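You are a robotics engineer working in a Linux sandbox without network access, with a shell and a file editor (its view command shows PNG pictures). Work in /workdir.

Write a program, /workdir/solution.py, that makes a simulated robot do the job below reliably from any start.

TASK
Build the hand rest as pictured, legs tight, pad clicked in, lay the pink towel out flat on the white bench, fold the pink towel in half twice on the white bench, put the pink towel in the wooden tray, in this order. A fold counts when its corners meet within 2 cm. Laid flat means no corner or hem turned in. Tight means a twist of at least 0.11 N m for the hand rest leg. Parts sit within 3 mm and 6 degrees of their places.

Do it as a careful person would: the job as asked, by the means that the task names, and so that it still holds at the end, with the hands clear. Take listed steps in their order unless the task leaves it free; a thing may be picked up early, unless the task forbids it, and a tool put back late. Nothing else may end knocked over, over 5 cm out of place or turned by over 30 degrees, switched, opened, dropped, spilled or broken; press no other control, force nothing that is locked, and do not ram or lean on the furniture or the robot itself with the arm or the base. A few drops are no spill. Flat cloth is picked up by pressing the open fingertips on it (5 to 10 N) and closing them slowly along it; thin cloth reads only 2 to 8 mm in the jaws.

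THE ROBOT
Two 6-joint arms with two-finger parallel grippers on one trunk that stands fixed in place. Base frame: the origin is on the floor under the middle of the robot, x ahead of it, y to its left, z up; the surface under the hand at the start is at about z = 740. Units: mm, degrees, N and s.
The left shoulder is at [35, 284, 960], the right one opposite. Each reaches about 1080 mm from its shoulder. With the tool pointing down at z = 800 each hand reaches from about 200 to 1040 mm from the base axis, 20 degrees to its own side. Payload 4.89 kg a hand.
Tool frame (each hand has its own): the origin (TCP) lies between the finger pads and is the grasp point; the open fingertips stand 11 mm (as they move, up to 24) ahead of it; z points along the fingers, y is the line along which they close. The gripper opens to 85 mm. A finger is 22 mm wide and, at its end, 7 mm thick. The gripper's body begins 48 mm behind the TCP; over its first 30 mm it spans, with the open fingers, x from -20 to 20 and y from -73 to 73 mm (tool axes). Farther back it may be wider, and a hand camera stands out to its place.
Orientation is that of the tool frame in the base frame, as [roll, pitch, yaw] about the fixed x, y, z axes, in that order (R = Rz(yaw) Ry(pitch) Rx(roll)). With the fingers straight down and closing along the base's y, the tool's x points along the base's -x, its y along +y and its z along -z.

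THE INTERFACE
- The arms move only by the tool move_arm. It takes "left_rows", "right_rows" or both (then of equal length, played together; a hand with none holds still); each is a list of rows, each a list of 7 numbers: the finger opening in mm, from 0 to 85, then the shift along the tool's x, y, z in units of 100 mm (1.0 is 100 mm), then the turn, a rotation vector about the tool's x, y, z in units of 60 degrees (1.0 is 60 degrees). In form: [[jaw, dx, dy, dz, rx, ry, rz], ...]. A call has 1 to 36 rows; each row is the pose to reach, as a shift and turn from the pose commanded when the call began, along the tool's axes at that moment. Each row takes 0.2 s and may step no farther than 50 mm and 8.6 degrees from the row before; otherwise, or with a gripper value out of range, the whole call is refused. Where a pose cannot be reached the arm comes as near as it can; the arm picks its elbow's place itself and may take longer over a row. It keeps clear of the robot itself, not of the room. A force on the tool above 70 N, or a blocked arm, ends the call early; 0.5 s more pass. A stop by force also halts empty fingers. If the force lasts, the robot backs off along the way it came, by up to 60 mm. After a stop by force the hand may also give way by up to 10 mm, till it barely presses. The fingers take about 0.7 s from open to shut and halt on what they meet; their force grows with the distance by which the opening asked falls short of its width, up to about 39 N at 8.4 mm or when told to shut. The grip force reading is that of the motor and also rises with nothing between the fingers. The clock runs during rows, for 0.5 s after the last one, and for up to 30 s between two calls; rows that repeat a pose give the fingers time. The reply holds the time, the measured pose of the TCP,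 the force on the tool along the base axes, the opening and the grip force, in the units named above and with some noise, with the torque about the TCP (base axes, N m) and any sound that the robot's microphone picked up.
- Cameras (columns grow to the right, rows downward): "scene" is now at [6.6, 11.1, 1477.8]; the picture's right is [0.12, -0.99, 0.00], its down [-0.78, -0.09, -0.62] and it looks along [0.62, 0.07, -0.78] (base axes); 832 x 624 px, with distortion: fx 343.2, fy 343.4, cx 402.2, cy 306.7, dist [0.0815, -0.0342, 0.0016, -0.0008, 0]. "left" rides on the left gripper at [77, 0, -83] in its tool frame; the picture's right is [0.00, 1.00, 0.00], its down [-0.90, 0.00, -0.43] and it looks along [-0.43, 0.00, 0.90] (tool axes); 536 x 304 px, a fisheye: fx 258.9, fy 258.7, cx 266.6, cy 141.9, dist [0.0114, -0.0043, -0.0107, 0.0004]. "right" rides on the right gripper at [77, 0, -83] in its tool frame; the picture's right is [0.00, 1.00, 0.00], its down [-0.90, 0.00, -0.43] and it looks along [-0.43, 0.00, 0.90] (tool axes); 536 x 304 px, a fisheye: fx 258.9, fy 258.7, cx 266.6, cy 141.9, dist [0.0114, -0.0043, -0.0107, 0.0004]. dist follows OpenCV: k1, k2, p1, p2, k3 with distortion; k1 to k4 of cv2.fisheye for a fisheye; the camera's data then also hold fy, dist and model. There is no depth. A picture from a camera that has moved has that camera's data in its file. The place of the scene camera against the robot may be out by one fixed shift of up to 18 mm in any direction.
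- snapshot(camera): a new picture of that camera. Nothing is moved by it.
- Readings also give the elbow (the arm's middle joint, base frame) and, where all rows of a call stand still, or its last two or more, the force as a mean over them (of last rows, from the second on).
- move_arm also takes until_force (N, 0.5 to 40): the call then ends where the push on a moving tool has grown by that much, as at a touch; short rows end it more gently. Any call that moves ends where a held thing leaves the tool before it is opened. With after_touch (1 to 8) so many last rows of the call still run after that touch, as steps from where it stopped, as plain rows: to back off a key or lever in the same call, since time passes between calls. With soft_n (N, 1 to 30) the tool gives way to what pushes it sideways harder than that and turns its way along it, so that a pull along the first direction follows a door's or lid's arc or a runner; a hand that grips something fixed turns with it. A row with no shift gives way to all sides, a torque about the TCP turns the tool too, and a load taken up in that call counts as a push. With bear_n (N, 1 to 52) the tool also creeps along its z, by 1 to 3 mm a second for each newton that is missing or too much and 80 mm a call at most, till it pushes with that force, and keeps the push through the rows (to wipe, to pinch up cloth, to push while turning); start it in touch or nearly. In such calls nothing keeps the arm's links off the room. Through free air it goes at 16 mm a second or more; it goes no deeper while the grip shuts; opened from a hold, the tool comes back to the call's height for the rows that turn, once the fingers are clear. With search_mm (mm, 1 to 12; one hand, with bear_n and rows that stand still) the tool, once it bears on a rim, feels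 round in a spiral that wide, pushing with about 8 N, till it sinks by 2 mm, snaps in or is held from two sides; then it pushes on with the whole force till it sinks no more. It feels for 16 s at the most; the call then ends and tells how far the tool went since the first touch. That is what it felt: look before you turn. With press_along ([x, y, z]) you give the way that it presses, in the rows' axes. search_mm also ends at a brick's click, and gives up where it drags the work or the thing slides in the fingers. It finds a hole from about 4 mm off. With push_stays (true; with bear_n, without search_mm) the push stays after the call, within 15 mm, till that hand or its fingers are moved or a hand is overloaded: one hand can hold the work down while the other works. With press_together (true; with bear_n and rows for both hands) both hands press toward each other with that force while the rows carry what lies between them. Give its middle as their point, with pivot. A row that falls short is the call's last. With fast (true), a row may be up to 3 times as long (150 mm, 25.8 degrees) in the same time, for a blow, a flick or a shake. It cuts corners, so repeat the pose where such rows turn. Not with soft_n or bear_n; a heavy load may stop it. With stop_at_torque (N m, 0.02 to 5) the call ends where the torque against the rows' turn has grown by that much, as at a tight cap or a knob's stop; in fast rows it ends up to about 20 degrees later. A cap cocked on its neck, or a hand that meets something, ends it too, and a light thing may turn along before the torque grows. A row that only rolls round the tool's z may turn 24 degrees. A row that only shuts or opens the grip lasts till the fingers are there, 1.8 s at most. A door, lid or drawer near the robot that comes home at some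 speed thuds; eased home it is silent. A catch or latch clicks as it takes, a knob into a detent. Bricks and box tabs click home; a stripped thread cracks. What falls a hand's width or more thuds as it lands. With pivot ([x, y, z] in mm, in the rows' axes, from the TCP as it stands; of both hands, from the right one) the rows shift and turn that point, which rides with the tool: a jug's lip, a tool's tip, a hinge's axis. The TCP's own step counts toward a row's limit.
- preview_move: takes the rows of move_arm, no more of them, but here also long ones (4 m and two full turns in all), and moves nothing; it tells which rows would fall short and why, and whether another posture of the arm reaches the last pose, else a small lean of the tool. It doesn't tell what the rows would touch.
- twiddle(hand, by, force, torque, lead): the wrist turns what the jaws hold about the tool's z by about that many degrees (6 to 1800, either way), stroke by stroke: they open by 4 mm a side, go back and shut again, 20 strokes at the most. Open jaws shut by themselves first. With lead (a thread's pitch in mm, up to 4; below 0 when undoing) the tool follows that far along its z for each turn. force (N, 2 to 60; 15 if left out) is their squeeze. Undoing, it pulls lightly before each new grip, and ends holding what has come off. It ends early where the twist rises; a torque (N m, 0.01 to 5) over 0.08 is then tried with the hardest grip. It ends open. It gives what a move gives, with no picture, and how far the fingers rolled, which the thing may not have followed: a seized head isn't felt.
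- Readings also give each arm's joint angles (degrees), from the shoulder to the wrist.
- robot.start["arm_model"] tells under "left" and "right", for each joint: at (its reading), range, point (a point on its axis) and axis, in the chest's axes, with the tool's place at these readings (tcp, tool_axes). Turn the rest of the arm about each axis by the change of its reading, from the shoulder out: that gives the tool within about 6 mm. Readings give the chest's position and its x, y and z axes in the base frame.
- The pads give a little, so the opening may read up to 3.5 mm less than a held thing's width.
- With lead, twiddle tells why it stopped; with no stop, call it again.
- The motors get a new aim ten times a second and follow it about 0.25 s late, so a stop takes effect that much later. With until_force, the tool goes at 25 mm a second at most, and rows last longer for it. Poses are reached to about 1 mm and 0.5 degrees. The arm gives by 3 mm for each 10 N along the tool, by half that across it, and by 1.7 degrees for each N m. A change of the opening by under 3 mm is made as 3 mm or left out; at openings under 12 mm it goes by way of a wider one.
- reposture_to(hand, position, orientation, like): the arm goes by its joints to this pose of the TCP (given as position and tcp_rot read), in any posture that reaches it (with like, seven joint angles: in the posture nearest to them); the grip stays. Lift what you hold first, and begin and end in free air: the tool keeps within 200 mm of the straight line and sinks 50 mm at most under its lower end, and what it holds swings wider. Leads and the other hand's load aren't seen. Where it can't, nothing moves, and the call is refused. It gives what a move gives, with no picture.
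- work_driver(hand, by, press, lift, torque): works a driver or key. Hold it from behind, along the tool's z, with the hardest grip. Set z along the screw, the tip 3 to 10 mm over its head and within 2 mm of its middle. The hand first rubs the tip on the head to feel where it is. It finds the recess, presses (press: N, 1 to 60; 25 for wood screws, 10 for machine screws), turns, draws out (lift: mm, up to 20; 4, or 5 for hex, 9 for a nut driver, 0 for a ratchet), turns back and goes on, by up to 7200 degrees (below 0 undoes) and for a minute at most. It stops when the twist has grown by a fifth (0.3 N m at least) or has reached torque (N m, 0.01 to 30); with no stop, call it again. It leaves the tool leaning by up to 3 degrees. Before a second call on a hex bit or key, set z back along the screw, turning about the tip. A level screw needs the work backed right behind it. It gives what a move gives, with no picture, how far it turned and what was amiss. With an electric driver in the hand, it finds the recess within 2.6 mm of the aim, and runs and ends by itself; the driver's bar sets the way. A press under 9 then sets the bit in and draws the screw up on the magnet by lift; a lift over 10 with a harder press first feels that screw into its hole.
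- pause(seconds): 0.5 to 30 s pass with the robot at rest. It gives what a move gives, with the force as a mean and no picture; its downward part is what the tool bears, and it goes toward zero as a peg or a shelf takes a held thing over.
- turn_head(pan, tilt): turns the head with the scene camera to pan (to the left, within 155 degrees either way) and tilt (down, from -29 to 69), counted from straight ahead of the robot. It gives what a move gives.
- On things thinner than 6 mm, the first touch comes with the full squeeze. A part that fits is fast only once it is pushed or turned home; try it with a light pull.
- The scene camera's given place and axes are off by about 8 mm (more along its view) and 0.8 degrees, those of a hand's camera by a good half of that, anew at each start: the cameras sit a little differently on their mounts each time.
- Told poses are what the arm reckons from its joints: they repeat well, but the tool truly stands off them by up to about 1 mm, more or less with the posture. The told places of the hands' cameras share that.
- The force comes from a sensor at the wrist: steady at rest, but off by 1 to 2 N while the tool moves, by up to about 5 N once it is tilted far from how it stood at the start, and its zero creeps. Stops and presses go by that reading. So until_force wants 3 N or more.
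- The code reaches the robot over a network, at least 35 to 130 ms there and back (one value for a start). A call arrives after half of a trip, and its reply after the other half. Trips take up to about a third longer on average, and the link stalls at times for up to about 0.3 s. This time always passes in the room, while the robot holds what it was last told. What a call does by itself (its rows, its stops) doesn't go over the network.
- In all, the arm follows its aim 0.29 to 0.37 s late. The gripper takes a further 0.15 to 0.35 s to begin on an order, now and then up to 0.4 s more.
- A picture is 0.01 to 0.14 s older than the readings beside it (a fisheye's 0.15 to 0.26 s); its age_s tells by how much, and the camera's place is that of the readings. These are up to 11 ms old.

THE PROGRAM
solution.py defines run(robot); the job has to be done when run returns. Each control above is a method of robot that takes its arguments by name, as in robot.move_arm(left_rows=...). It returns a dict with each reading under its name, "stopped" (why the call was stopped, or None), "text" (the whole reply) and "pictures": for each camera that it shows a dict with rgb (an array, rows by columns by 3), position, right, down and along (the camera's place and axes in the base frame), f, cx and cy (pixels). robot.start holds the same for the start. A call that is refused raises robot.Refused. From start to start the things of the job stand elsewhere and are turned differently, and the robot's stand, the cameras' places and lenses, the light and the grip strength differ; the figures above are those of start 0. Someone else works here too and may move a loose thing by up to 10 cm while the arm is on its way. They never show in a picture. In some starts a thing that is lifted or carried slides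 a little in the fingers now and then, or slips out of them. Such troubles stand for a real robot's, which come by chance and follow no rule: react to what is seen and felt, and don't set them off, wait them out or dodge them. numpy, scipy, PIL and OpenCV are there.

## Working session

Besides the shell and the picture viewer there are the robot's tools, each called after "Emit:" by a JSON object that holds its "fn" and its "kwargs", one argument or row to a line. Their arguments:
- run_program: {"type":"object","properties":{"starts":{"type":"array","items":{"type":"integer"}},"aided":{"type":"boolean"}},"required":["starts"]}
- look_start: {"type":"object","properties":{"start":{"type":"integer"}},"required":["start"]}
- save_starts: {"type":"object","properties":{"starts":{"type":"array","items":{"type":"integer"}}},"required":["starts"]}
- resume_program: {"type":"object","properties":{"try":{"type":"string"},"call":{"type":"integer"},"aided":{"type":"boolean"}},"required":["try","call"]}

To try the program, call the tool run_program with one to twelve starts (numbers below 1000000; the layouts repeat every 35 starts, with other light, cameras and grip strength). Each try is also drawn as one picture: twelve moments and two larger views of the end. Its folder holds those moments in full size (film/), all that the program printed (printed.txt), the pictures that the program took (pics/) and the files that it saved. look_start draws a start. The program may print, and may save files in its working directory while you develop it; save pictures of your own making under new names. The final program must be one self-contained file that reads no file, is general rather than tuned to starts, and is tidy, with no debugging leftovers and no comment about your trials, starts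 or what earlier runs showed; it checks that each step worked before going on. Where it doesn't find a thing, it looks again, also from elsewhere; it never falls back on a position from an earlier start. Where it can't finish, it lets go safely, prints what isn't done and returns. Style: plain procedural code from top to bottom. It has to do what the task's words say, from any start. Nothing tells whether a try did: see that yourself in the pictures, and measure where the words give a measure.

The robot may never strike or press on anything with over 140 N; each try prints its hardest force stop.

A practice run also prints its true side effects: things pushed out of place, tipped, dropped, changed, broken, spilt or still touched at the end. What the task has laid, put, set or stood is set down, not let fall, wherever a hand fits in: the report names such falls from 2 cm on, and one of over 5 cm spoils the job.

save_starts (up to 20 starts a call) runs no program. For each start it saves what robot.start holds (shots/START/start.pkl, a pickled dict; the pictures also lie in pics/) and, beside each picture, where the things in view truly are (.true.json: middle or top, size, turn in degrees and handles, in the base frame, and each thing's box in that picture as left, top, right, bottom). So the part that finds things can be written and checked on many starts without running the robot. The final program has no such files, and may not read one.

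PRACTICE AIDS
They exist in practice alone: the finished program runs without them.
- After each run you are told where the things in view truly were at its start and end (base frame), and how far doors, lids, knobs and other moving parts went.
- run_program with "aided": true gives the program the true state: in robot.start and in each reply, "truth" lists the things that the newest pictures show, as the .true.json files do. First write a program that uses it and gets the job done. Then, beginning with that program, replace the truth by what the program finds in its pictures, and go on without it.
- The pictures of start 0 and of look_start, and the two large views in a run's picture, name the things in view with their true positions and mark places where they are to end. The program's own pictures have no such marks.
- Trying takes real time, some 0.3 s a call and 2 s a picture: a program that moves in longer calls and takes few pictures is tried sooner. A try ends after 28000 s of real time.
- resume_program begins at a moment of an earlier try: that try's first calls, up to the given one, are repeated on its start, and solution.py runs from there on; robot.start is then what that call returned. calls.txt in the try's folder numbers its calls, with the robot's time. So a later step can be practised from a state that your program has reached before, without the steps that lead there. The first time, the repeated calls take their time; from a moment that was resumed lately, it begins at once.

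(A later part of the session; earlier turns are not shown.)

View /workdir/w/m0.png

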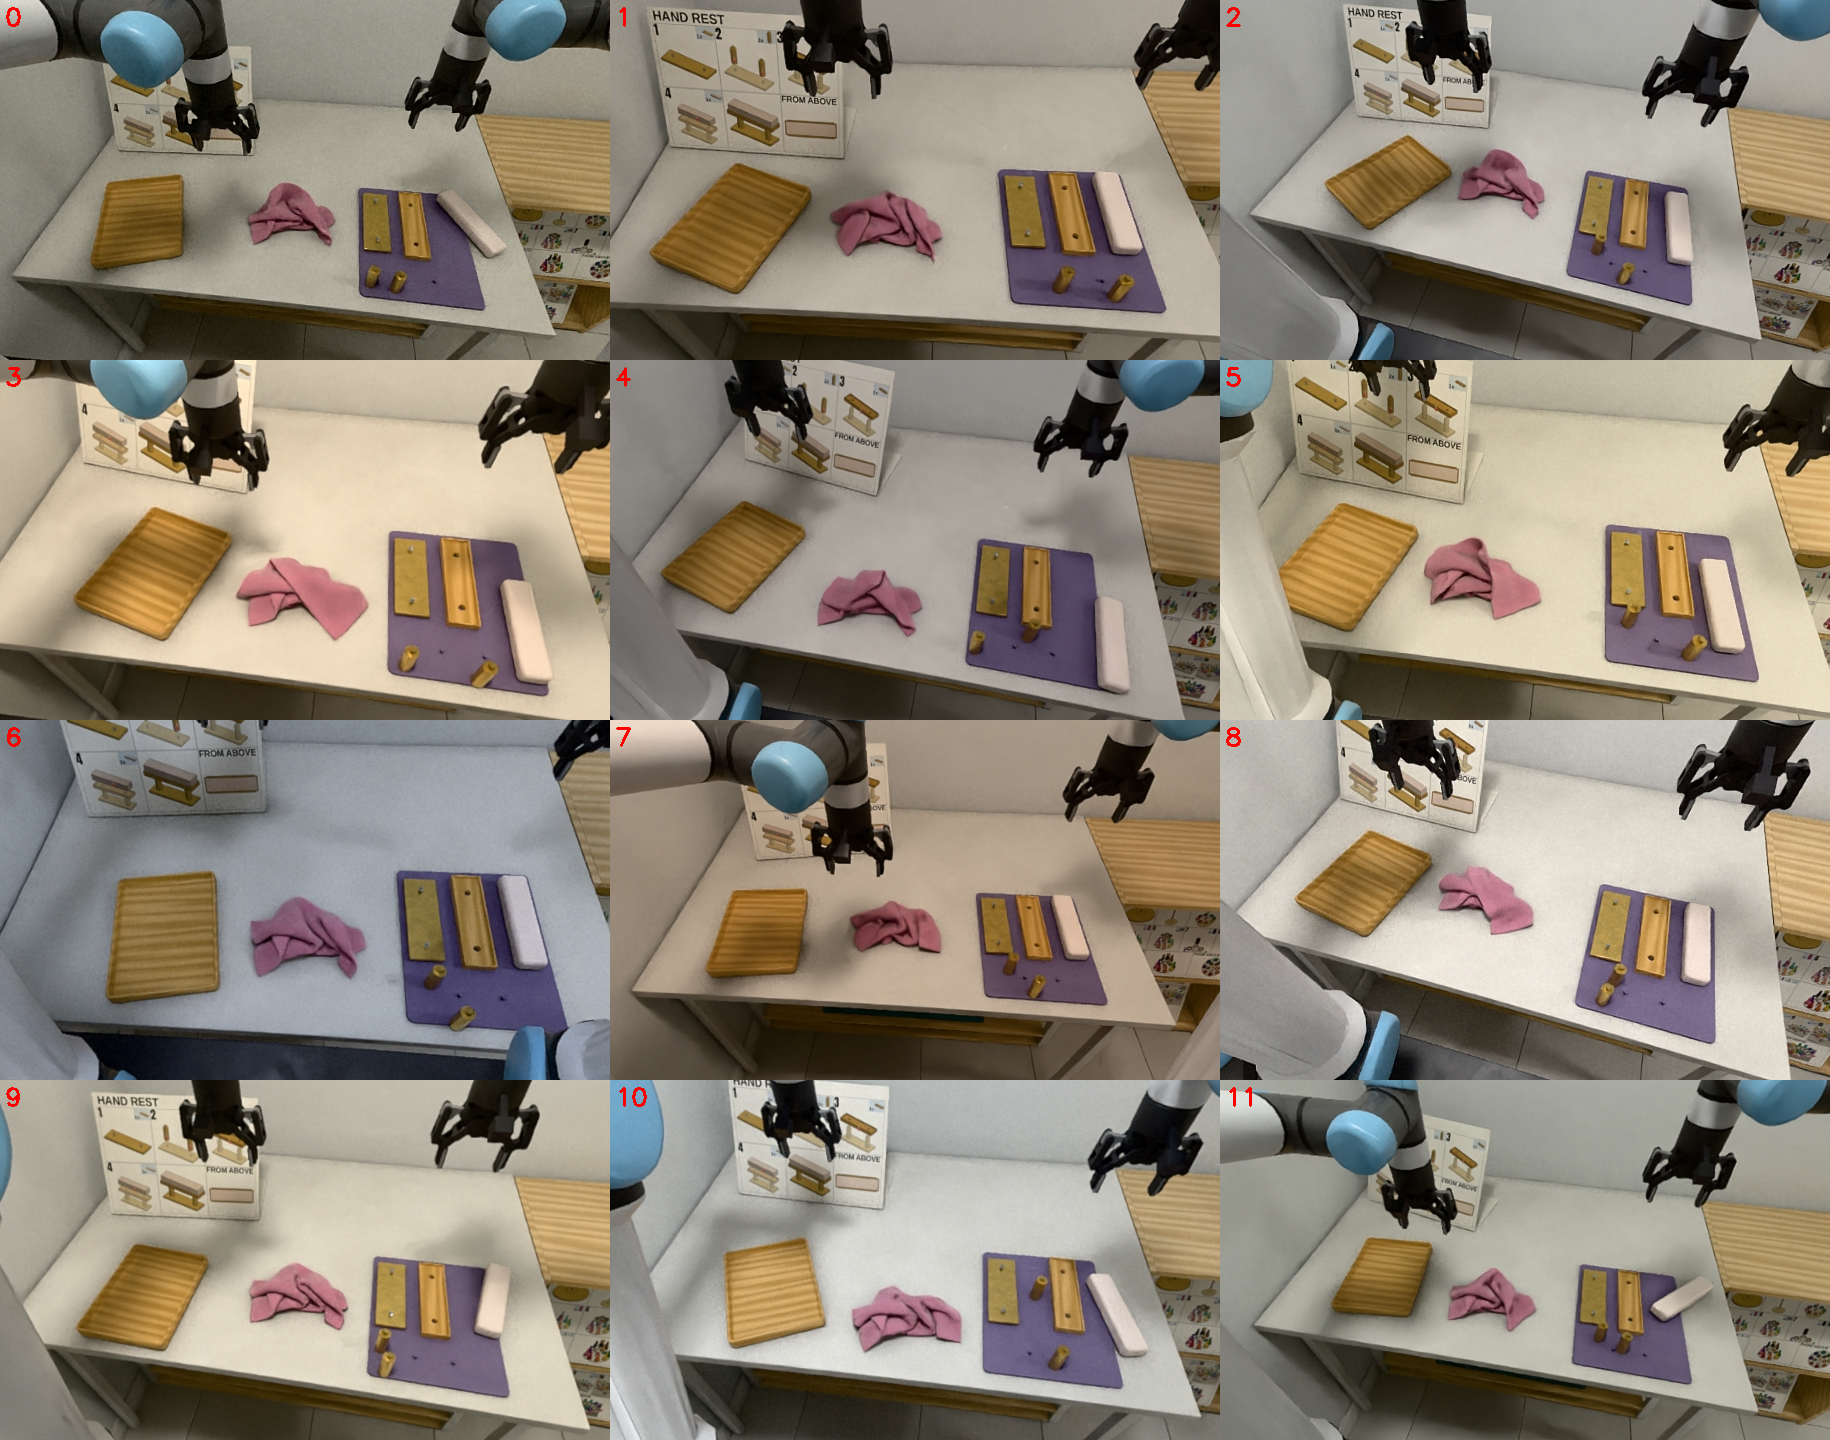

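View /workdir/w/m1.png

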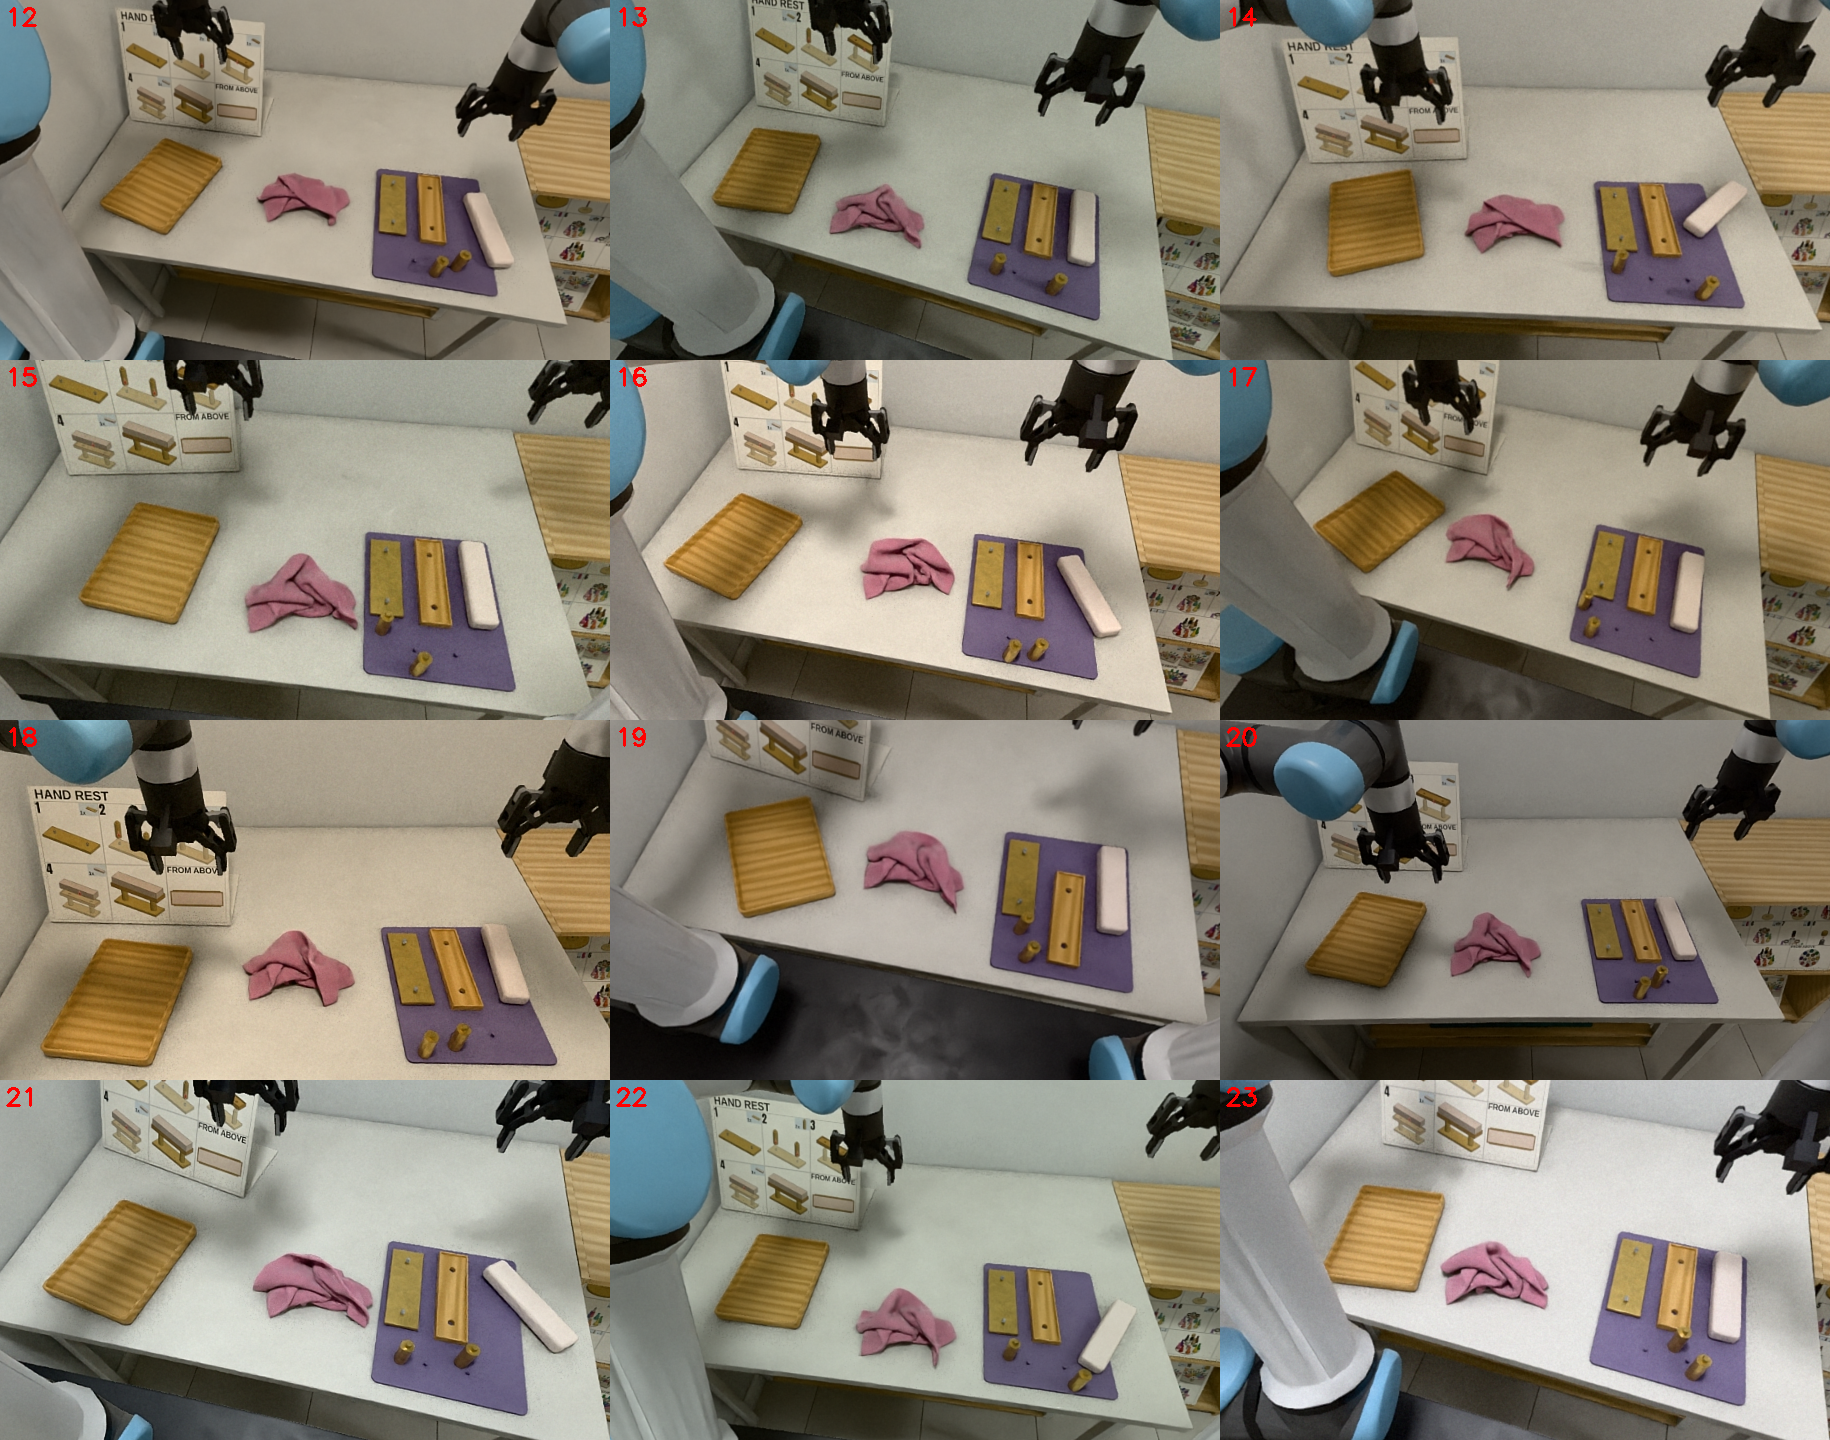

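```bash
cd /workdir; python3 -c "
import json,pickle
for s in range(35):
    d=json.load(open(f'shots/{s}/pics/000_scene.true.json'))
    T={}
    for t in d['things']: T.setdefault(t['name'],[]).append(t)
    b=T['purple work board'][0]['centre']
    def f(t):
        c=t.get('centre',t.get('top')); return '(%d,%d,%s)'%(c[0]-b[0],c[1]-b[1],int(t.get('yaw',0)))
    print(s,b[:2],'base',f(T['hand rest base'][0]),'deck',f(T['hand rest deck'][0]),'legs',[f(t) for t in T['hand rest leg']],'pad',f(T['wrist pad'][0]),T['wrist pad'][0]['tilt'],'tw',f(T['pink towel'][0]),'tray',f(T['wooden tray'][0]))
"
```

```text
0 [550.0, -245.0] base (45,92,0) deck (45,-2,0) legs ['(-144,56,178)', '(-137,111,120)'] pad (64,-141,30) 5 tw (25,317,0) tray (-16,700,-73)
1 [550.0, -295.0] base (45,92,0) deck (45,-2,0) legs ['(-135,46,111)', '(-146,-49,-112)'] pad (45,-90,0) 0 tw (-9,378,0) tray (-23,688,-110)
2 [550.0, -145.0] base (45,92,0) deck (45,-2,0) legs ['(-151,13,21)', '(-90,77,46)'] pad (21,-102,2) 0 tw (46,348,0) tray (-12,647,-119)
3 [500.0, -245.0] base (45,92,0) deck (45,-2,0) legs ['(-153,107,-117)', '(-162,-17,152)'] pad (-53,-106,0) 0 tw (-32,311,0) tray (-11,607,-105)
4 [500.0, -195.0] base (45,92,0) deck (45,-2,0) legs ['(-88,15,-95)', '(-136,120,-13)'] pad (-71,-144,-4) 10 tw (-68,360,0) tray (4,699,-108)
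5 [500.0, -245.0] base (45,92,0) deck (45,-2,0) legs ['(-85,94,-154)', '(-138,-15,89)'] pad (-24,-81,-179) 0 tw (-33,393,0) tray (-25,682,-104)
6 [400.0, -295.0] base (45,92,0) deck (45,-2,0) legs ['(-168,52,58)', '(-95,89,95)'] pad (45,-90,0) 0 tw (-14,325,0) tray (-18,602,-79)
7 [600.0, -295.0] base (45,92,0) deck (45,-2,0) legs ['(-98,76,-153)', '(-156,28,40)'] pad (45,-90,0) 0 tw (14,355,0) tray (-17,696,-83)
8 [500.0, -145.0] base (45,92,0) deck (45,-2,0) legs ['(-147,84,144)', '(-97,66,-135)'] pad (45,-90,0) 0 tw (31,393,0) tray (5,690,-101)
9 [550.0, -195.0] base (45,92,0) deck (45,-2,0) legs ['(-105,111,118)', '(-158,102,128)'] pad (59,-130,166) 0 tw (0,308,0) tray (-47,654,-93)
10 [550.0, -245.0] base (45,92,0) deck (51,-50,178) legs ['(38,17,-143)', '(-137,-7,-141)'] pad (4,-146,-168) 7 tw (-66,311,0) tray (-19,625,-66)
11 [600.0, -195.0] base (45,92,0) deck (45,-2,0) legs ['(-89,76,-101)', '(-111,21,-60)'] pad (75,-138,-45) 4 tw (-24,370,0) tray (10,677,-85)
12 [550.0, -245.0] base (45,92,0) deck (45,-2,0) legs ['(-114,-51,-50)', '(-137,-3,31)'] pad (-2,-126,-169) 0 tw (23,328,0) tray (11,705,-106)
13 [500.0, -145.0] base (45,92,0) deck (45,-2,0) legs ['(-133,-39,-60)', '(-123,82,155)'] pad (45,-90,0) 0 tw (-62,383,0) tray (-5,712,-81)
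14 [550.0, -295.0] base (45,92,0) deck (45,-2,0) legs ['(-95,109,21)', '(-149,-54,41)'] pad (77,-138,135) 4 tw (17,337,0) tray (19,668,-72)
15 [450.0, -245.0] base (45,92,0) deck (45,-2,0) legs ['(-154,40,-113)', '(-80,102,14)'] pad (45,-90,0) 0 tw (-32,271,0) tray (29,587,-97)
16 [500.0, -195.0] base (45,92,0) deck (45,-2,0) legs ['(-158,40,18)', '(-145,-10,-142)'] pad (22,-123,22) 0 tw (10,290,0) tray (15,713,-105)
17 [450.0, -145.0] base (45,92,0) deck (45,-2,0) legs ['(-142,96,-2)', '(-81,121,76)'] pad (22,-96,177) 0 tw (0,373,0) tray (9,675,-113)
18 [550.0, -345.0] base (45,92,0) deck (45,-2,0) legs ['(-137,42,-55)', '(-152,101,-13)'] pad (53,-106,-5) 0 tw (34,333,0) tray (-32,682,-97)
19 [400.0, -245.0] base (45,92,0) deck (-36,-5,-2) legs ['(-138,70,-169)', '(-79,85,-83)'] pad (45,-90,0) 0 tw (23,327,0) tray (-1,631,-62)
20 [600.0, -345.0] base (45,92,0) deck (45,-2,0) legs ['(-152,44,-171)', '(-122,-1,-113)'] pad (45,-90,0) 0 tw (-19,384,0) tray (26,701,-103)
21 [450.0, -195.0] base (45,92,0) deck (45,-2,0) legs ['(-115,87,-76)', '(-96,-23,115)'] pad (52,-142,-139) 4 tw (-5,272,0) tray (-15,690,-100)
22 [500.0, -245.0] base (45,92,0) deck (45,-2,0) legs ['(-154,-49,88)', '(-104,82,43)'] pad (-26,-134,148) 0 tw (-68,319,0) tray (37,662,-92)
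23 [500.0, -145.0] base (45,92,0) deck (45,-2,0) legs ['(-138,-45,177)', '(-92,-10,34)'] pad (45,-90,0) 0 tw (-40,364,0) tray (-3,626,-81)
24 [550.0, -195.0] base (45,92,0) deck (45,-2,0) legs ['(-122,81,81)', '(-158,3,-176)'] pad (60,-124,-10) 0 tw (7,360,0) tray (-42,645,-96)
25 [550.0, -145.0] base (45,92,0) deck (45,-2,0) legs ['(-137,22,-123)', '(-141,117,66)'] pad (47,-144,6) 9 tw (6,359,0) tray (-16,691,-67)
26 [450.0, -245.0] base (45,92,0) deck (45,-2,0) legs ['(-155,24,85)', '(-154,118,15)'] pad (-63,-138,-144) 5 tw (-16,362,0) tray (-30,697,-94)
27 [500.0, -295.0] base (45,92,0) deck (45,-2,0) legs ['(-98,26,116)', '(-166,71,-33)'] pad (54,-127,35) 0 tw (-45,396,0) tray (36,642,-85)
28 [550.0, -195.0] base (45,92,0) deck (45,-2,0) legs ['(-99,-26,120)', '(-160,-2,159)'] pad (37,-128,-143) 0 tw (-74,336,0) tray (-10,703,-63)
29 [550.0, -245.0] base (45,92,0) deck (45,-2,0) legs ['(-132,-26,-106)', '(-98,100,-180)'] pad (-2,-117,-6) 0 tw (-77,337,0) tray (1,597,-88)
30 [450.0, -245.0] base (45,92,0) deck (45,-2,0) legs ['(-90,13,32)', '(-137,81,-73)'] pad (45,-90,0) 0 tw (-6,314,0) tray (7,696,-60)
31 [500.0, -295.0] base (45,92,0) deck (45,-2,0) legs ['(-130,-4,-87)', '(-162,57,-116)'] pad (-58,-122,-173) 0 tw (59,342,0) tray (36,681,-84)
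32 [600.0, -295.0] base (45,92,0) deck (45,-2,0) legs ['(-106,-16,133)', '(-155,85,-140)'] pad (25,-110,-7) 0 tw (27,332,0) tray (-43,617,-89)
33 [550.0, -295.0] base (45,92,0) deck (45,-2,0) legs ['(-129,113,-60)', '(-82,62,174)'] pad (29,-141,39) 4 tw (3,317,0) tray (-52,704,-89)
34 [500.0, -245.0] base (45,92,0) deck (45,-2,0) legs ['(-146,-50,-7)', '(-126,107,-148)'] pad (94,-142,-8) 9 tw (19,321,0) tray (-16,634,-82)
```

```bash
mkdir -p /workdir/dev; cd /workdir/dev; cat > lib0.py <<'EOF'
import numpy as np, cv2, math
from scipy.spatial.transform import Rotation as Rot

S = {}
def note(r):
    S['r'] = r
    return r
def pose(h):
    r = S['r']
    return np.array(r[h+'_position'], float), Rot.from_euler('xyz', r[h+'_tcp_rot'], degrees=True).as_matrix()
def down(yaw=0.0, pitch=0.0, roll=0.0):
    """yaw: camera looks that way; pitch>0 fingers lean ahead"""
    return (Rot.from_euler('z', yaw, degrees=True) * Rot.from_euler('y', -pitch, degrees=True)* Rot.from_euler('x', roll, degrees=True)).as_matrix() @ np.diag([-1., 1., -1.])
def rows_to(h, p, R, jaw, step=45, turn=8, n=None):
    p0, R0 = pose(h)
    d = R0.T @ (np.asarray(p, float) - p0)
    rv = Rot.from_matrix(R0.T @ R).as_rotvec(degrees=True)
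    if n is None:
        n = max(1, math.ceil(np.linalg.norm(d)/step), math.ceil(np.linalg.norm(rv)/turn))
    return [[jaw, *(d*k/n/100), *(rv*k/n/60)] for k in range(1, n+1)]
def go(h, p=None, R=None, jaw=None, step=45, turn=8, hold=0, **kw):
    p0, R0 = pose(h)
    if p is None: p = p0
    if R is None: R = R0
    if jaw is not None: S['jaw'][h] = jaw
    rows = rows_to(h, p, R, S['jaw'][h], step, turn)
    rows += [rows[-1]]*hold
    return note(S['robot'].move_arm(**{h+'_rows': [[float(x) for x in r] for r in rows]}, **kw))
def raw(h, rows, **kw):
    S['jaw'][h] = rows[-1][0]
    return note(S['robot'].move_arm(**{h+'_rows': [[float(x) for x in r] for r in rows]}, **kw))
def snap(c):
    r = S['robot'].snapshot(camera=c)
    if 'truth' in r: S['truth'] = r['truth']
    return r['pictures'][c]
def begin(robot):
    S['robot'] = robot; S['r'] = robot.start
    S['jaw'] = {h: min(85, robot.start[h+'_width']) for h in ('left', 'right')}
    S['truth'] = robot.start.get('truth')
def things(name):
    t = S['truth']
    if isinstance(t, dict): t = t['things']
    return [x for x in t if x['name'] == name]
def show(h, tag=''):
    r = S['r']
    print(tag, 't', r['t'], r[h+'_position'], r[h+'_tcp_rot'], 'F', r[h+'_wrist_force'], 'T', r[h+'_ft_torque'], 'w', r[h+'_width'], r[h+'_grip_force'], 'stop:', r['stopped'], [l for l in r['text'].split('\n') if not l.startswith(('left_', 'right_', 't:', 'chest', 'head'))])
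EOF
cat > e1.py <<'EOF'
def run(robot):
    begin(robot)
    print(type(S['truth']), S['truth'])
    base = things('hand rest base')[0]; deck = things('hand rest deck')[0]; pad = things('wrist pad')[0]; legs = things('hand rest leg')
    r = go('left', [640, 400, 980], down(0, 45))
    print(r['text']); print(r.keys()); print(r['pictures'].keys())
    r = robot.snapshot(camera='left'); print(r['text']); print(r.keys()); print(r['truth'])
    go('left', [700, 400, 960], down(0, 45)); snap('left')
    go('left', [760, 480, 970], down(0, 45)); snap('left')
    go('left', [760, 340, 970], down(0, 45)); snap('left')
    go('left', [600, 72, 950], down(0, -25)); snap('left')
    c = np.array(base['centre'])
    go('right', c+[0, -40, 150], down(0, -25)); snap('right'); show('right')
    go('right', c+[-60, 0, 60], down(0, 0)); snap('right'); show('right')
    c = np.array(deck['centre'])
    go('right', c+[-60, 0, 60], down(0, 0)); snap('right'); show('right')
    go('right', c+[60, 0, 60], down(0, 0)); snap('right'); show('right')
    go('right', c+[0, 0, 70], down(90, 0)); snap('right'); show('right')
    go('right', c+[0, 0, 150], down(90, 0))
    c = np.array(legs[0]['centre'])
    go('right', c+[0, 0, 120], down(0, 0)); snap('right'); show('right')
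    go('right', c+[40, 0, 70], down(0, 0)); snap('right'); show('right')
    go('right', c+[0, -30, 70], down(90, 30)); snap('right'); show('right')
    go('right', c+[0, -50, 30], down(90, 60)); snap('right'); show('right')
    go('right', c+[0, -50, 200], down(90, 30))
    snap('scene')
EOF
cat lib0.py e1.py > ../solution.py
```

```text
(no output)
```

Emit:
{"fn": "run_program", "kwargs": {
  "starts": [0],
  "aided": true
}}

```text
start 0: the program ran to its end; ended at 31 s after 31 calls; force stops 0; side effects: none; picture: runs/003_start0/film.png
truly, at the start (base frame, mm): hand rest deck middle [595.0, -247.0, 754.0], turned 0.0 degrees; hand rest leg middle [406.0, -189.0, 780.0], turned 178.0 degrees; hand rest leg middle [413.0, -134.0, 780.0], turned 120.0 degrees; wrist pad middle [614.0, -386.0, 762.0], turned 30.0 degrees; pink towel middle [575.0, 72.0, 768.0], its own corners [[490.0, 154.0, 743.0], [628.0, 97.0, 743.0], [506.0, -35.0, 744.0], [587.0, 177.0, 743.0]], 20% lying open; white bench top [745.0, 90.0, 740.0], turned 90.0 degrees; wooden tray top [534.0, 455.0, 746.0], turned -73.0 degrees; hand rest base middle [595.0, -153.0, 756.0], turned 0.0 degrees; purple work board middle [550.0, -245.0, 747.0], turned -90.0 degrees; wooden tray middle [534.0, 455.0, 754.0], turned -73.0 degrees
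truly, at the end (base frame, mm): hand rest deck middle [595.0, -247.0, 754.0], turned 0.0 degrees; hand rest leg middle [406.0, -189.0, 780.0], turned 178.0 degrees; hand rest leg middle [413.0, -134.0, 780.0], turned 120.0 degrees; wrist pad middle [614.0, -386.0, 762.0], turned 30.0 degrees; pink towel middle [575.0, 72.0, 768.0], its own corners [[490.0, 154.0, 743.0], [628.0, 97.0, 743.0], [506.0, -35.0, 744.0], [587.0, 177.0, 743.0]], 20% lying open; white bench top [745.0, 90.0, 740.0], turned 90.0 degrees; wooden tray top [534.0, 455.0, 746.0], turned -73.0 degrees; purple work board middle [550.0, -245.0, 747.0], turned -90.0 degrees; hand rest base middle [595.0, -153.0, 756.0], turned 0.0 degrees; wooden tray middle [534.0, 455.0, 754.0], turned -73.0 degrees
0], [506.0, -35.0, 744.0], [587.0, 177.0, 743.0]], 'lies_open': 0.2}, {'name': 'white bench', 'top': [745.0, 90.0, 740.0], 'size': [1190.0, 790.0], 'yaw': 90.0}, {'name': 'wooden tray', 'top': [534.0, 455.0, 746.0], 'size': [188.0, 258.0], 'yaw': -73.0}, {'name': 'wooden tray', 'centre': [534.0, 455.0, 754.0], 'size': [200.0, 270.0, 28.0], 'yaw': -73.0, 'tilt': 0, 'foot_top_z': [740.0, 768.0]}, {'name': 'hand rest base', 'centre': [595.0, -153.0, 756.0], 'size': [190.0, 66.0, 21.0], 'yaw': 0.0, 'tilt': 0, 'foot_top_z': [746.0, 767.0]}, {'name': 'purple work board', 'centre': [550.0, -245.0, 747.0], 'size': [270.0, 340.0, 14.0], 'yaw': -90.0, 'tilt': 0, 'foot_top_z': [740.0, 754.0]}, {'name': 'leaflet', 'centre': [901.0, 435.0, 873.0], 'size': [420.0, 193.0, 265.0], 'yaw': -86.0, 'tilt': 0, 'foot_top_z': [740.0, 1005.0]}]
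 t 10.9 [595.0, -192.3, 905.6] [-179.9, -24.9, 179.9] F [-1.0, 0.8, 0.3] T [-0.06, -0.18, 0.07] w 85.1 0.0 stop: None ["right joints allow a turn about the tool's z of: [160.0, -180.0]"]
 t 12.6 [535.1, -153.6, 816.5] [179.8, -0.4, -179.9] F [0.2, 0.0, 0.3] T [0.0, -0.01, 0.02] w 85.1 0.0 stop: None ["right joints allow a turn about the tool's z of: [160.0, -190.0]"]
 t 14.0 [534.4, -246.9, 814.1] [-179.9, 0.4, -179.9] F [-0.6, 0.4, -0.7] T [-0.05, -0.09, 0.03] w 85.1 0.0 stop: None ["right joints allow a turn about the tool's z of: [170.0, -180.0]"]
 t 15.5 [655.8, -247.1, 813.9] [179.9, -0.3, -179.9] F [-0.2, 0.4, -0.3] T [-0.08, -0.06, 0.02] w 85.1 0.1 stop: None ["right joints allow a turn about the tool's z of: [170.0, -170.0]"]
 t 18.7 [594.1, -246.7, 823.2] [-179.7, 0.1, -90.1] F [0.1, 0.6, -0.6] T [-0.08, -0.01, 0.03] w 85.1 0.0 stop: None ["right joints allow a turn about the tool's z of: [260.0, -90.0]"]
 t 23.1 [406.3, -189.1, 900.4] [-179.6, -0.1, -179.9] F [-0.2, 0.3, 0.2] T [-0.02, -0.06, -0.01] w 85.1 0.0 stop: None ["right joints allow a turn about the tool's z of: [160.0, -190.0]"]
 t 24.4 [446.1, -188.8, 849.8] [179.8, -0.2, -179.8] F [-0.6, 0.1, 0.7] T [-0.02, -0.13, 0.03] w 85.1 0.1 stop: None ["right joints allow a turn about the tool's z of: [160.0, -180.0]"]
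 t 27.6 [405.8, -219.2, 850.4] [-179.6, 29.9, -90.1] F [0.1, 0.7, 0.1] T [-0.12, 0.01, 0.01] w 85.1 0.0 stop: None ["right joints allow a turn about the tool's z of: [270.0, -70.0]"]
 t 29.3 [405.8, -238.9, 809.4] [179.9, 59.9, -90.0] F [1.1, 1.1, 0.0] T [-0.12, 0.05, 0.06] w 85.1 0.1 stop: None ["right joints allow a turn about the tool's z of: [310.0, -40.0]"]
```

```bash
cd /workdir; ls runs/003_start0 runs/003_start0/*/; cat runs/003_start0/calls.txt | cut -c1-200; cut -c1-400 runs/003_start0/printed.txt | head -60
```

```text
runs/003_start0:
calls.txt
film
film.png
pics
printed.txt
solution.py

runs/003_start0/film/:
00_0s.png
01_6s.png
02_6s.png
03_13s.png
04_19s.png
05_19s.png
06_24s.png
07_24s.png
08_29s.png
09_31s.png
10_31s.png
11_31s.png

runs/003_start0/pics/:
000_left.json
000_left.png
000_right.json
000_right.png
000_scene.json
000_scene.png
002_left.json
002_left.png
004_left.json
004_left.png
006_left.json
006_left.png
009_left.json
009_left.png
011_left.json
011_left.png
013_right.json
013_right.png
016_right.json
016_right.png
018_right.json
018_right.png
020_right.json
020_right.png
023_right.json
023_right.png
026_right.json
026_right.png
029_right.json
029_right.png
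031_right.json
031_right.png
033_right.json
033_right.png
036_scene.json
036_scene.png
1 2.0 s move_arm
2 2.1 s snapshot
3 3.3 s move_arm
4 3.4 s snapshot
5 4.7 s move_arm
6 4.9 s snapshot
7 6.4 s move_arm
8 6.5 s snapshot
9 9.2 s move_arm
10 9.4 s snapshot
11 10.9 s move_arm
12 11.0 s snapshot
13 12.6 s move_arm
14 12.7 s snapshot
15 14.0 s move_arm
16 14.1 s snapshot
17 15.5 s move_arm
18 15.6 s snapshot
19 18.7 s move_arm
20 18.8 s snapshot
21 20.0 s move_arm
22 23.1 s move_arm
23 23.2 s snapshot
24 24.4 s move_arm
25 24.5 s snapshot
26 27.6 s move_arm
27 27.8 s snapshot
28 29.3 s move_arm
29 29.4 s snapshot
30 31.1 s move_arm
31 31.2 s snapshot
<class 'list'> [{'name': 'hand rest deck', 'centre': [595.0, -247.0, 754.0], 'size': [210.0, 58.0, 16.0], 'yaw': 0.0, 'tilt': 0, 'foot_top_z': [746.0, 762.0]}, {'name': 'hand rest leg', 'centre': [406.0, -189.0, 780.0], 'size': [24.0, 24.0, 69.0], 'yaw': 178.0, 'tilt': 0, 'foot_top_z': [746.0, 815.0]}, {'name': 'hand rest leg', 'centre': [413.0, -134.0, 780.0], 'size': [24.0, 24.0, 69.0], 'yaw': 1
t: 2.0
left_position: [639.9, 400.2, 980.3]
left_tcp_rot: [-180.0, 44.8, -179.8]
left_wrist_force: [-0.8, -0.7, 2.6]
left_ft_torque: [0.08, 0.18, 0.06]
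left_width: 85.1
left_grip_force: 0.1
left_joint angles: [-16.2, 8.1, 0.0, 131.4, 183.2, 78.7, -11.6]
left_elbow: [120.0, 430.2, 1381.0]
right_position: [655.5, -227.0, 1019.1]
right_tcp_rot: [-180.0, 0.1, 179.9]
right_wrist_force: [-0.5, -0.1, 0.0]
right_ft_torque: [0.01, -0.09, 0.02]
right_width: 85.1
right_grip_force: 0.0
right_joint angles: [5.6, 18.2, 0.0, 87.0, 105.4, 90.0, 5.7]
right_elbow: [191.0, -400.0, 1364.1]
left joints allow a turn about the tool's z of: [160.0, -180.0]
chest position: [-0.1, 0.2, 959.9]
chest axes: [[1.0, 0.0, 0.0], [0.0, 1.0, -0.0001], [0.0, 0.0001, 1.0]]
head pan, tilt: [6.9, 51.6]
dict_keys(['stopped', 'text', 't', 'left_position', 'left_tcp_rot', 'left_wrist_force', 'left_ft_torque', 'left_width', 'left_grip_force', 'left_joint angles', 'left_elbow', 'right_position', 'right_tcp_rot', 'right_wrist_force', 'right_ft_torque', 'right_width', 'right_grip_force', 'right_joint angles', 'right_elbow', "left joints allow a turn about the tool's z of", 'chest position', 'chest axes
dict_keys([])
taken
dict_keys(['stopped', 'text', 'taken', 'truth', 'pictures'])
[{'name': 'hand rest deck', 'centre': [595.0, -247.0, 754.0], 'size': [210.0, 58.0, 16.0], 'yaw': 0.0, 'tilt': 0, 'foot_top_z': [746.0, 762.0]}, {'name': 'hand rest leg', 'centre': [406.0, -189.0, 780.0], 'size': [24.0, 24.0, 69.0], 'yaw': 178.0, 'tilt': 0, 'foot_top_z': [746.0, 815.0]}, {'name': 'hand rest leg', 'centre': [413.0, -134.0, 780.0], 'size': [24.0, 24.0, 69.0], 'yaw': 120.0, 'tilt': 0
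 t 10.9 [595.0, -192.3, 905.6] [-179.9, -24.9, 179.9] F [-1.0, 0.8, 0.3] T [-0.06, -0.18, 0.07] w 85.1 0.0 stop: None ["right joints allow a turn about the tool's z of: [160.0, -180.0]"]
 t 12.6 [535.1, -153.6, 816.5] [179.8, -0.4, -179.9] F [0.2, 0.0, 0.3] T [0.0, -0.01, 0.02] w 85.1 0.0 stop: None ["right joints allow a turn about the tool's z of: [160.0, -190.0]"]
 t 14.0 [534.4, -246.9, 814.1] [-179.9, 0.4, -179.9] F [-0.6, 0.4, -0.7] T [-0.05, -0.09, 0.03] w 85.1 0.0 stop: None ["right joints allow a turn about the tool's z of: [170.0, -180.0]"]
 t 15.5 [655.8, -247.1, 813.9] [179.9, -0.3, -179.9] F [-0.2, 0.4, -0.3] T [-0.08, -0.06, 0.02] w 85.1 0.1 stop: None ["right joints allow a turn about the tool's z of: [170.0, -170.0]"]
 t 18.7 [594.1, -246.7, 823.2] [-179.7, 0.1, -90.1] F [0.1, 0.6, -0.6] T [-0.08, -0.01, 0.03] w 85.1 0.0 stop: None ["right joints allow a turn about the tool's z of: [260.0, -90.0]"]
 t 23.1 [406.3, -189.1, 900.4] [-179.6, -0.1, -179.9] F [-0.2, 0.3, 0.2] T [-0.02, -0.06, -0.01] w 85.1 0.0 stop: None ["right joints allow a turn about the tool's z of: [160.0, -190.0]"]
 t 24.4 [446.1, -188.8, 849.8] [179.8, -0.2, -179.8] F [-0.6, 0.1, 0.7] T [-0.02, -0.13, 0.03] w 85.1 0.1 stop: None ["right joints allow a turn about the tool's z of: [160.0, -180.0]"]
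 t 27.6 [405.8, -219.2, 850.4] [-179.6, 29.9, -90.1] F [0.1, 0.7, 0.1] T [-0.12, 0.01, 0.01] w 85.1 0.0 stop: None ["right joints allow a turn about the tool's z of: [270.0, -70.0]"]
 t 29.3 [405.8, -238.9, 809.4] [179.9, 59.9, -90.0] F [1.1, 1.1, 0.0] T [-0.12, 0.05, 0.06] w 85.1 0.1 stop: None ["right joints allow a turn about the tool's z of: [310.0, -40.0]"]
```

View /workdir/runs/003_start0/film.png

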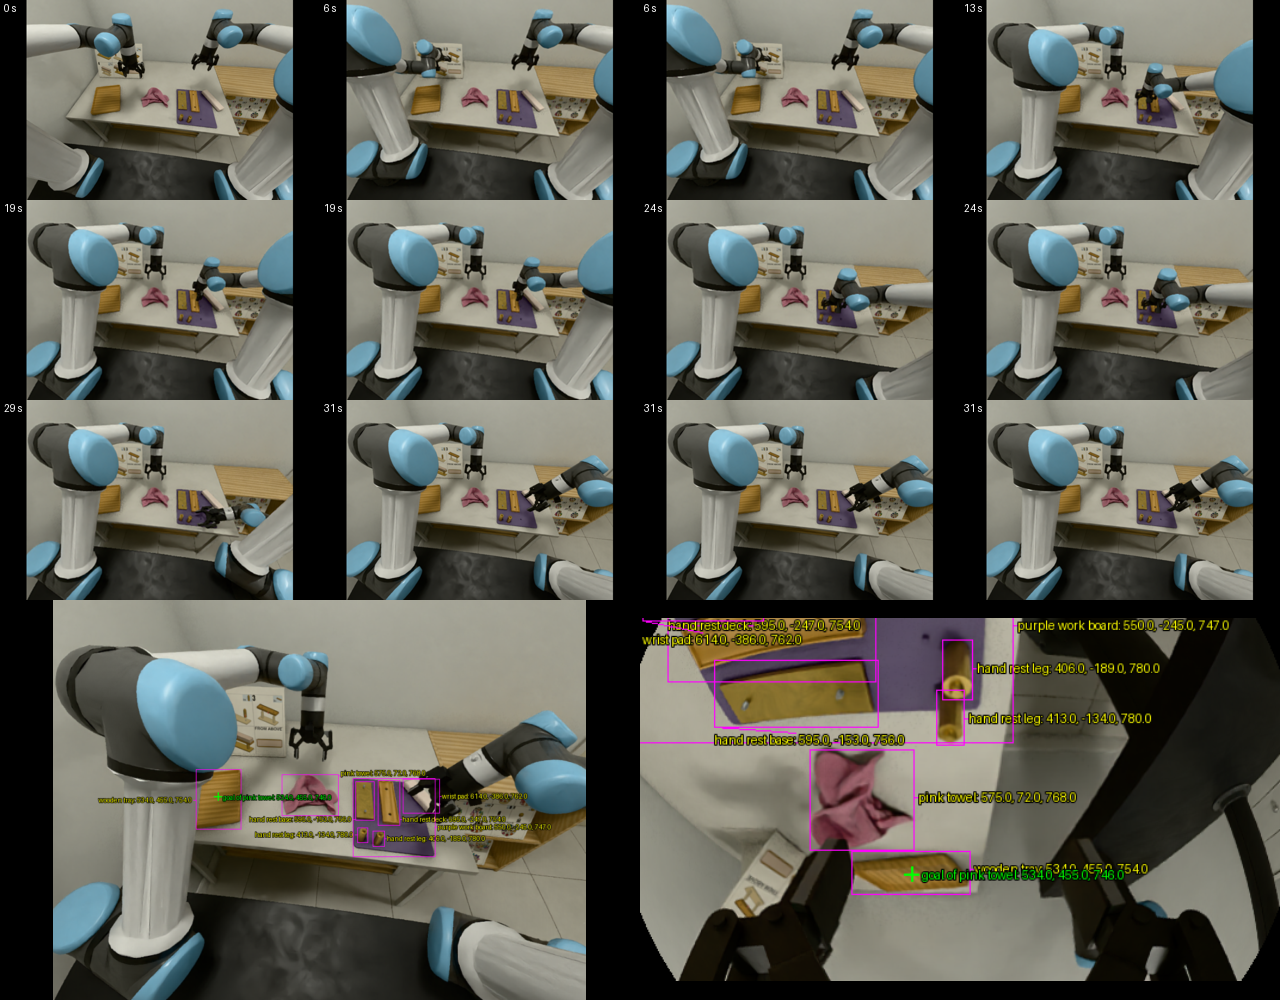

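```bash
cd /workdir; cat > dev/mont.py <<'EOF'
#!/usr/bin/env python3
# mont.py out cols scale [-r] files...
import sys, cv2, numpy as np, os
out, cols, sc = sys.argv[1], int(sys.argv[2]), float(sys.argv[3])
fs = sys.argv[4:]
rot = False
if fs[0] == '-r': rot = True; fs = fs[1:]
ims = []
for f in fs:
    im = cv2.imread(f)
    if rot: im = cv2.rotate(im, cv2.ROTATE_180)
    im = cv2.resize(im, None, fx=sc, fy=sc, interpolation=cv2.INTER_CUBIC if sc > 1 else cv2.INTER_AREA)
    parts = f.split('/')
    lab = (parts[1][:3] + ' ' if parts[0] == 'runs' else '') + os.path.basename(f)[:-4]
    cv2.putText(im, lab, (4, 14), 0, 0.5, (0, 0, 0), 3); cv2.putText(im, lab, (4, 14), 0, 0.5, (0, 255, 255), 1)
    ims.append(im)
H = max(i.shape[0] for i in ims); W = max(i.shape[1] for i in ims)
rows = (len(ims) + cols - 1)//cols
M = np.zeros((rows*H, cols*W, 3), np.uint8)
for k, i in enumerate(ims):
    M[k//cols*H:k//cols*H+i.shape[0], k % cols*W:k % cols*W+i.shape[1]] = i
cv2.imwrite(out, M)
EOF
chmod +x dev/mont.py; P=runs/003_start0/pics; dev/mont.py w/a.png 2 1.8 -r $P/002_left.png $P/004_left.png $P/006_left.png $P/009_left.png;  dev/mont.py w/b.png 3 1.2 -r $P/011_left.png $P/0[1-3]*_right.png
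```

```text
(no output)
```

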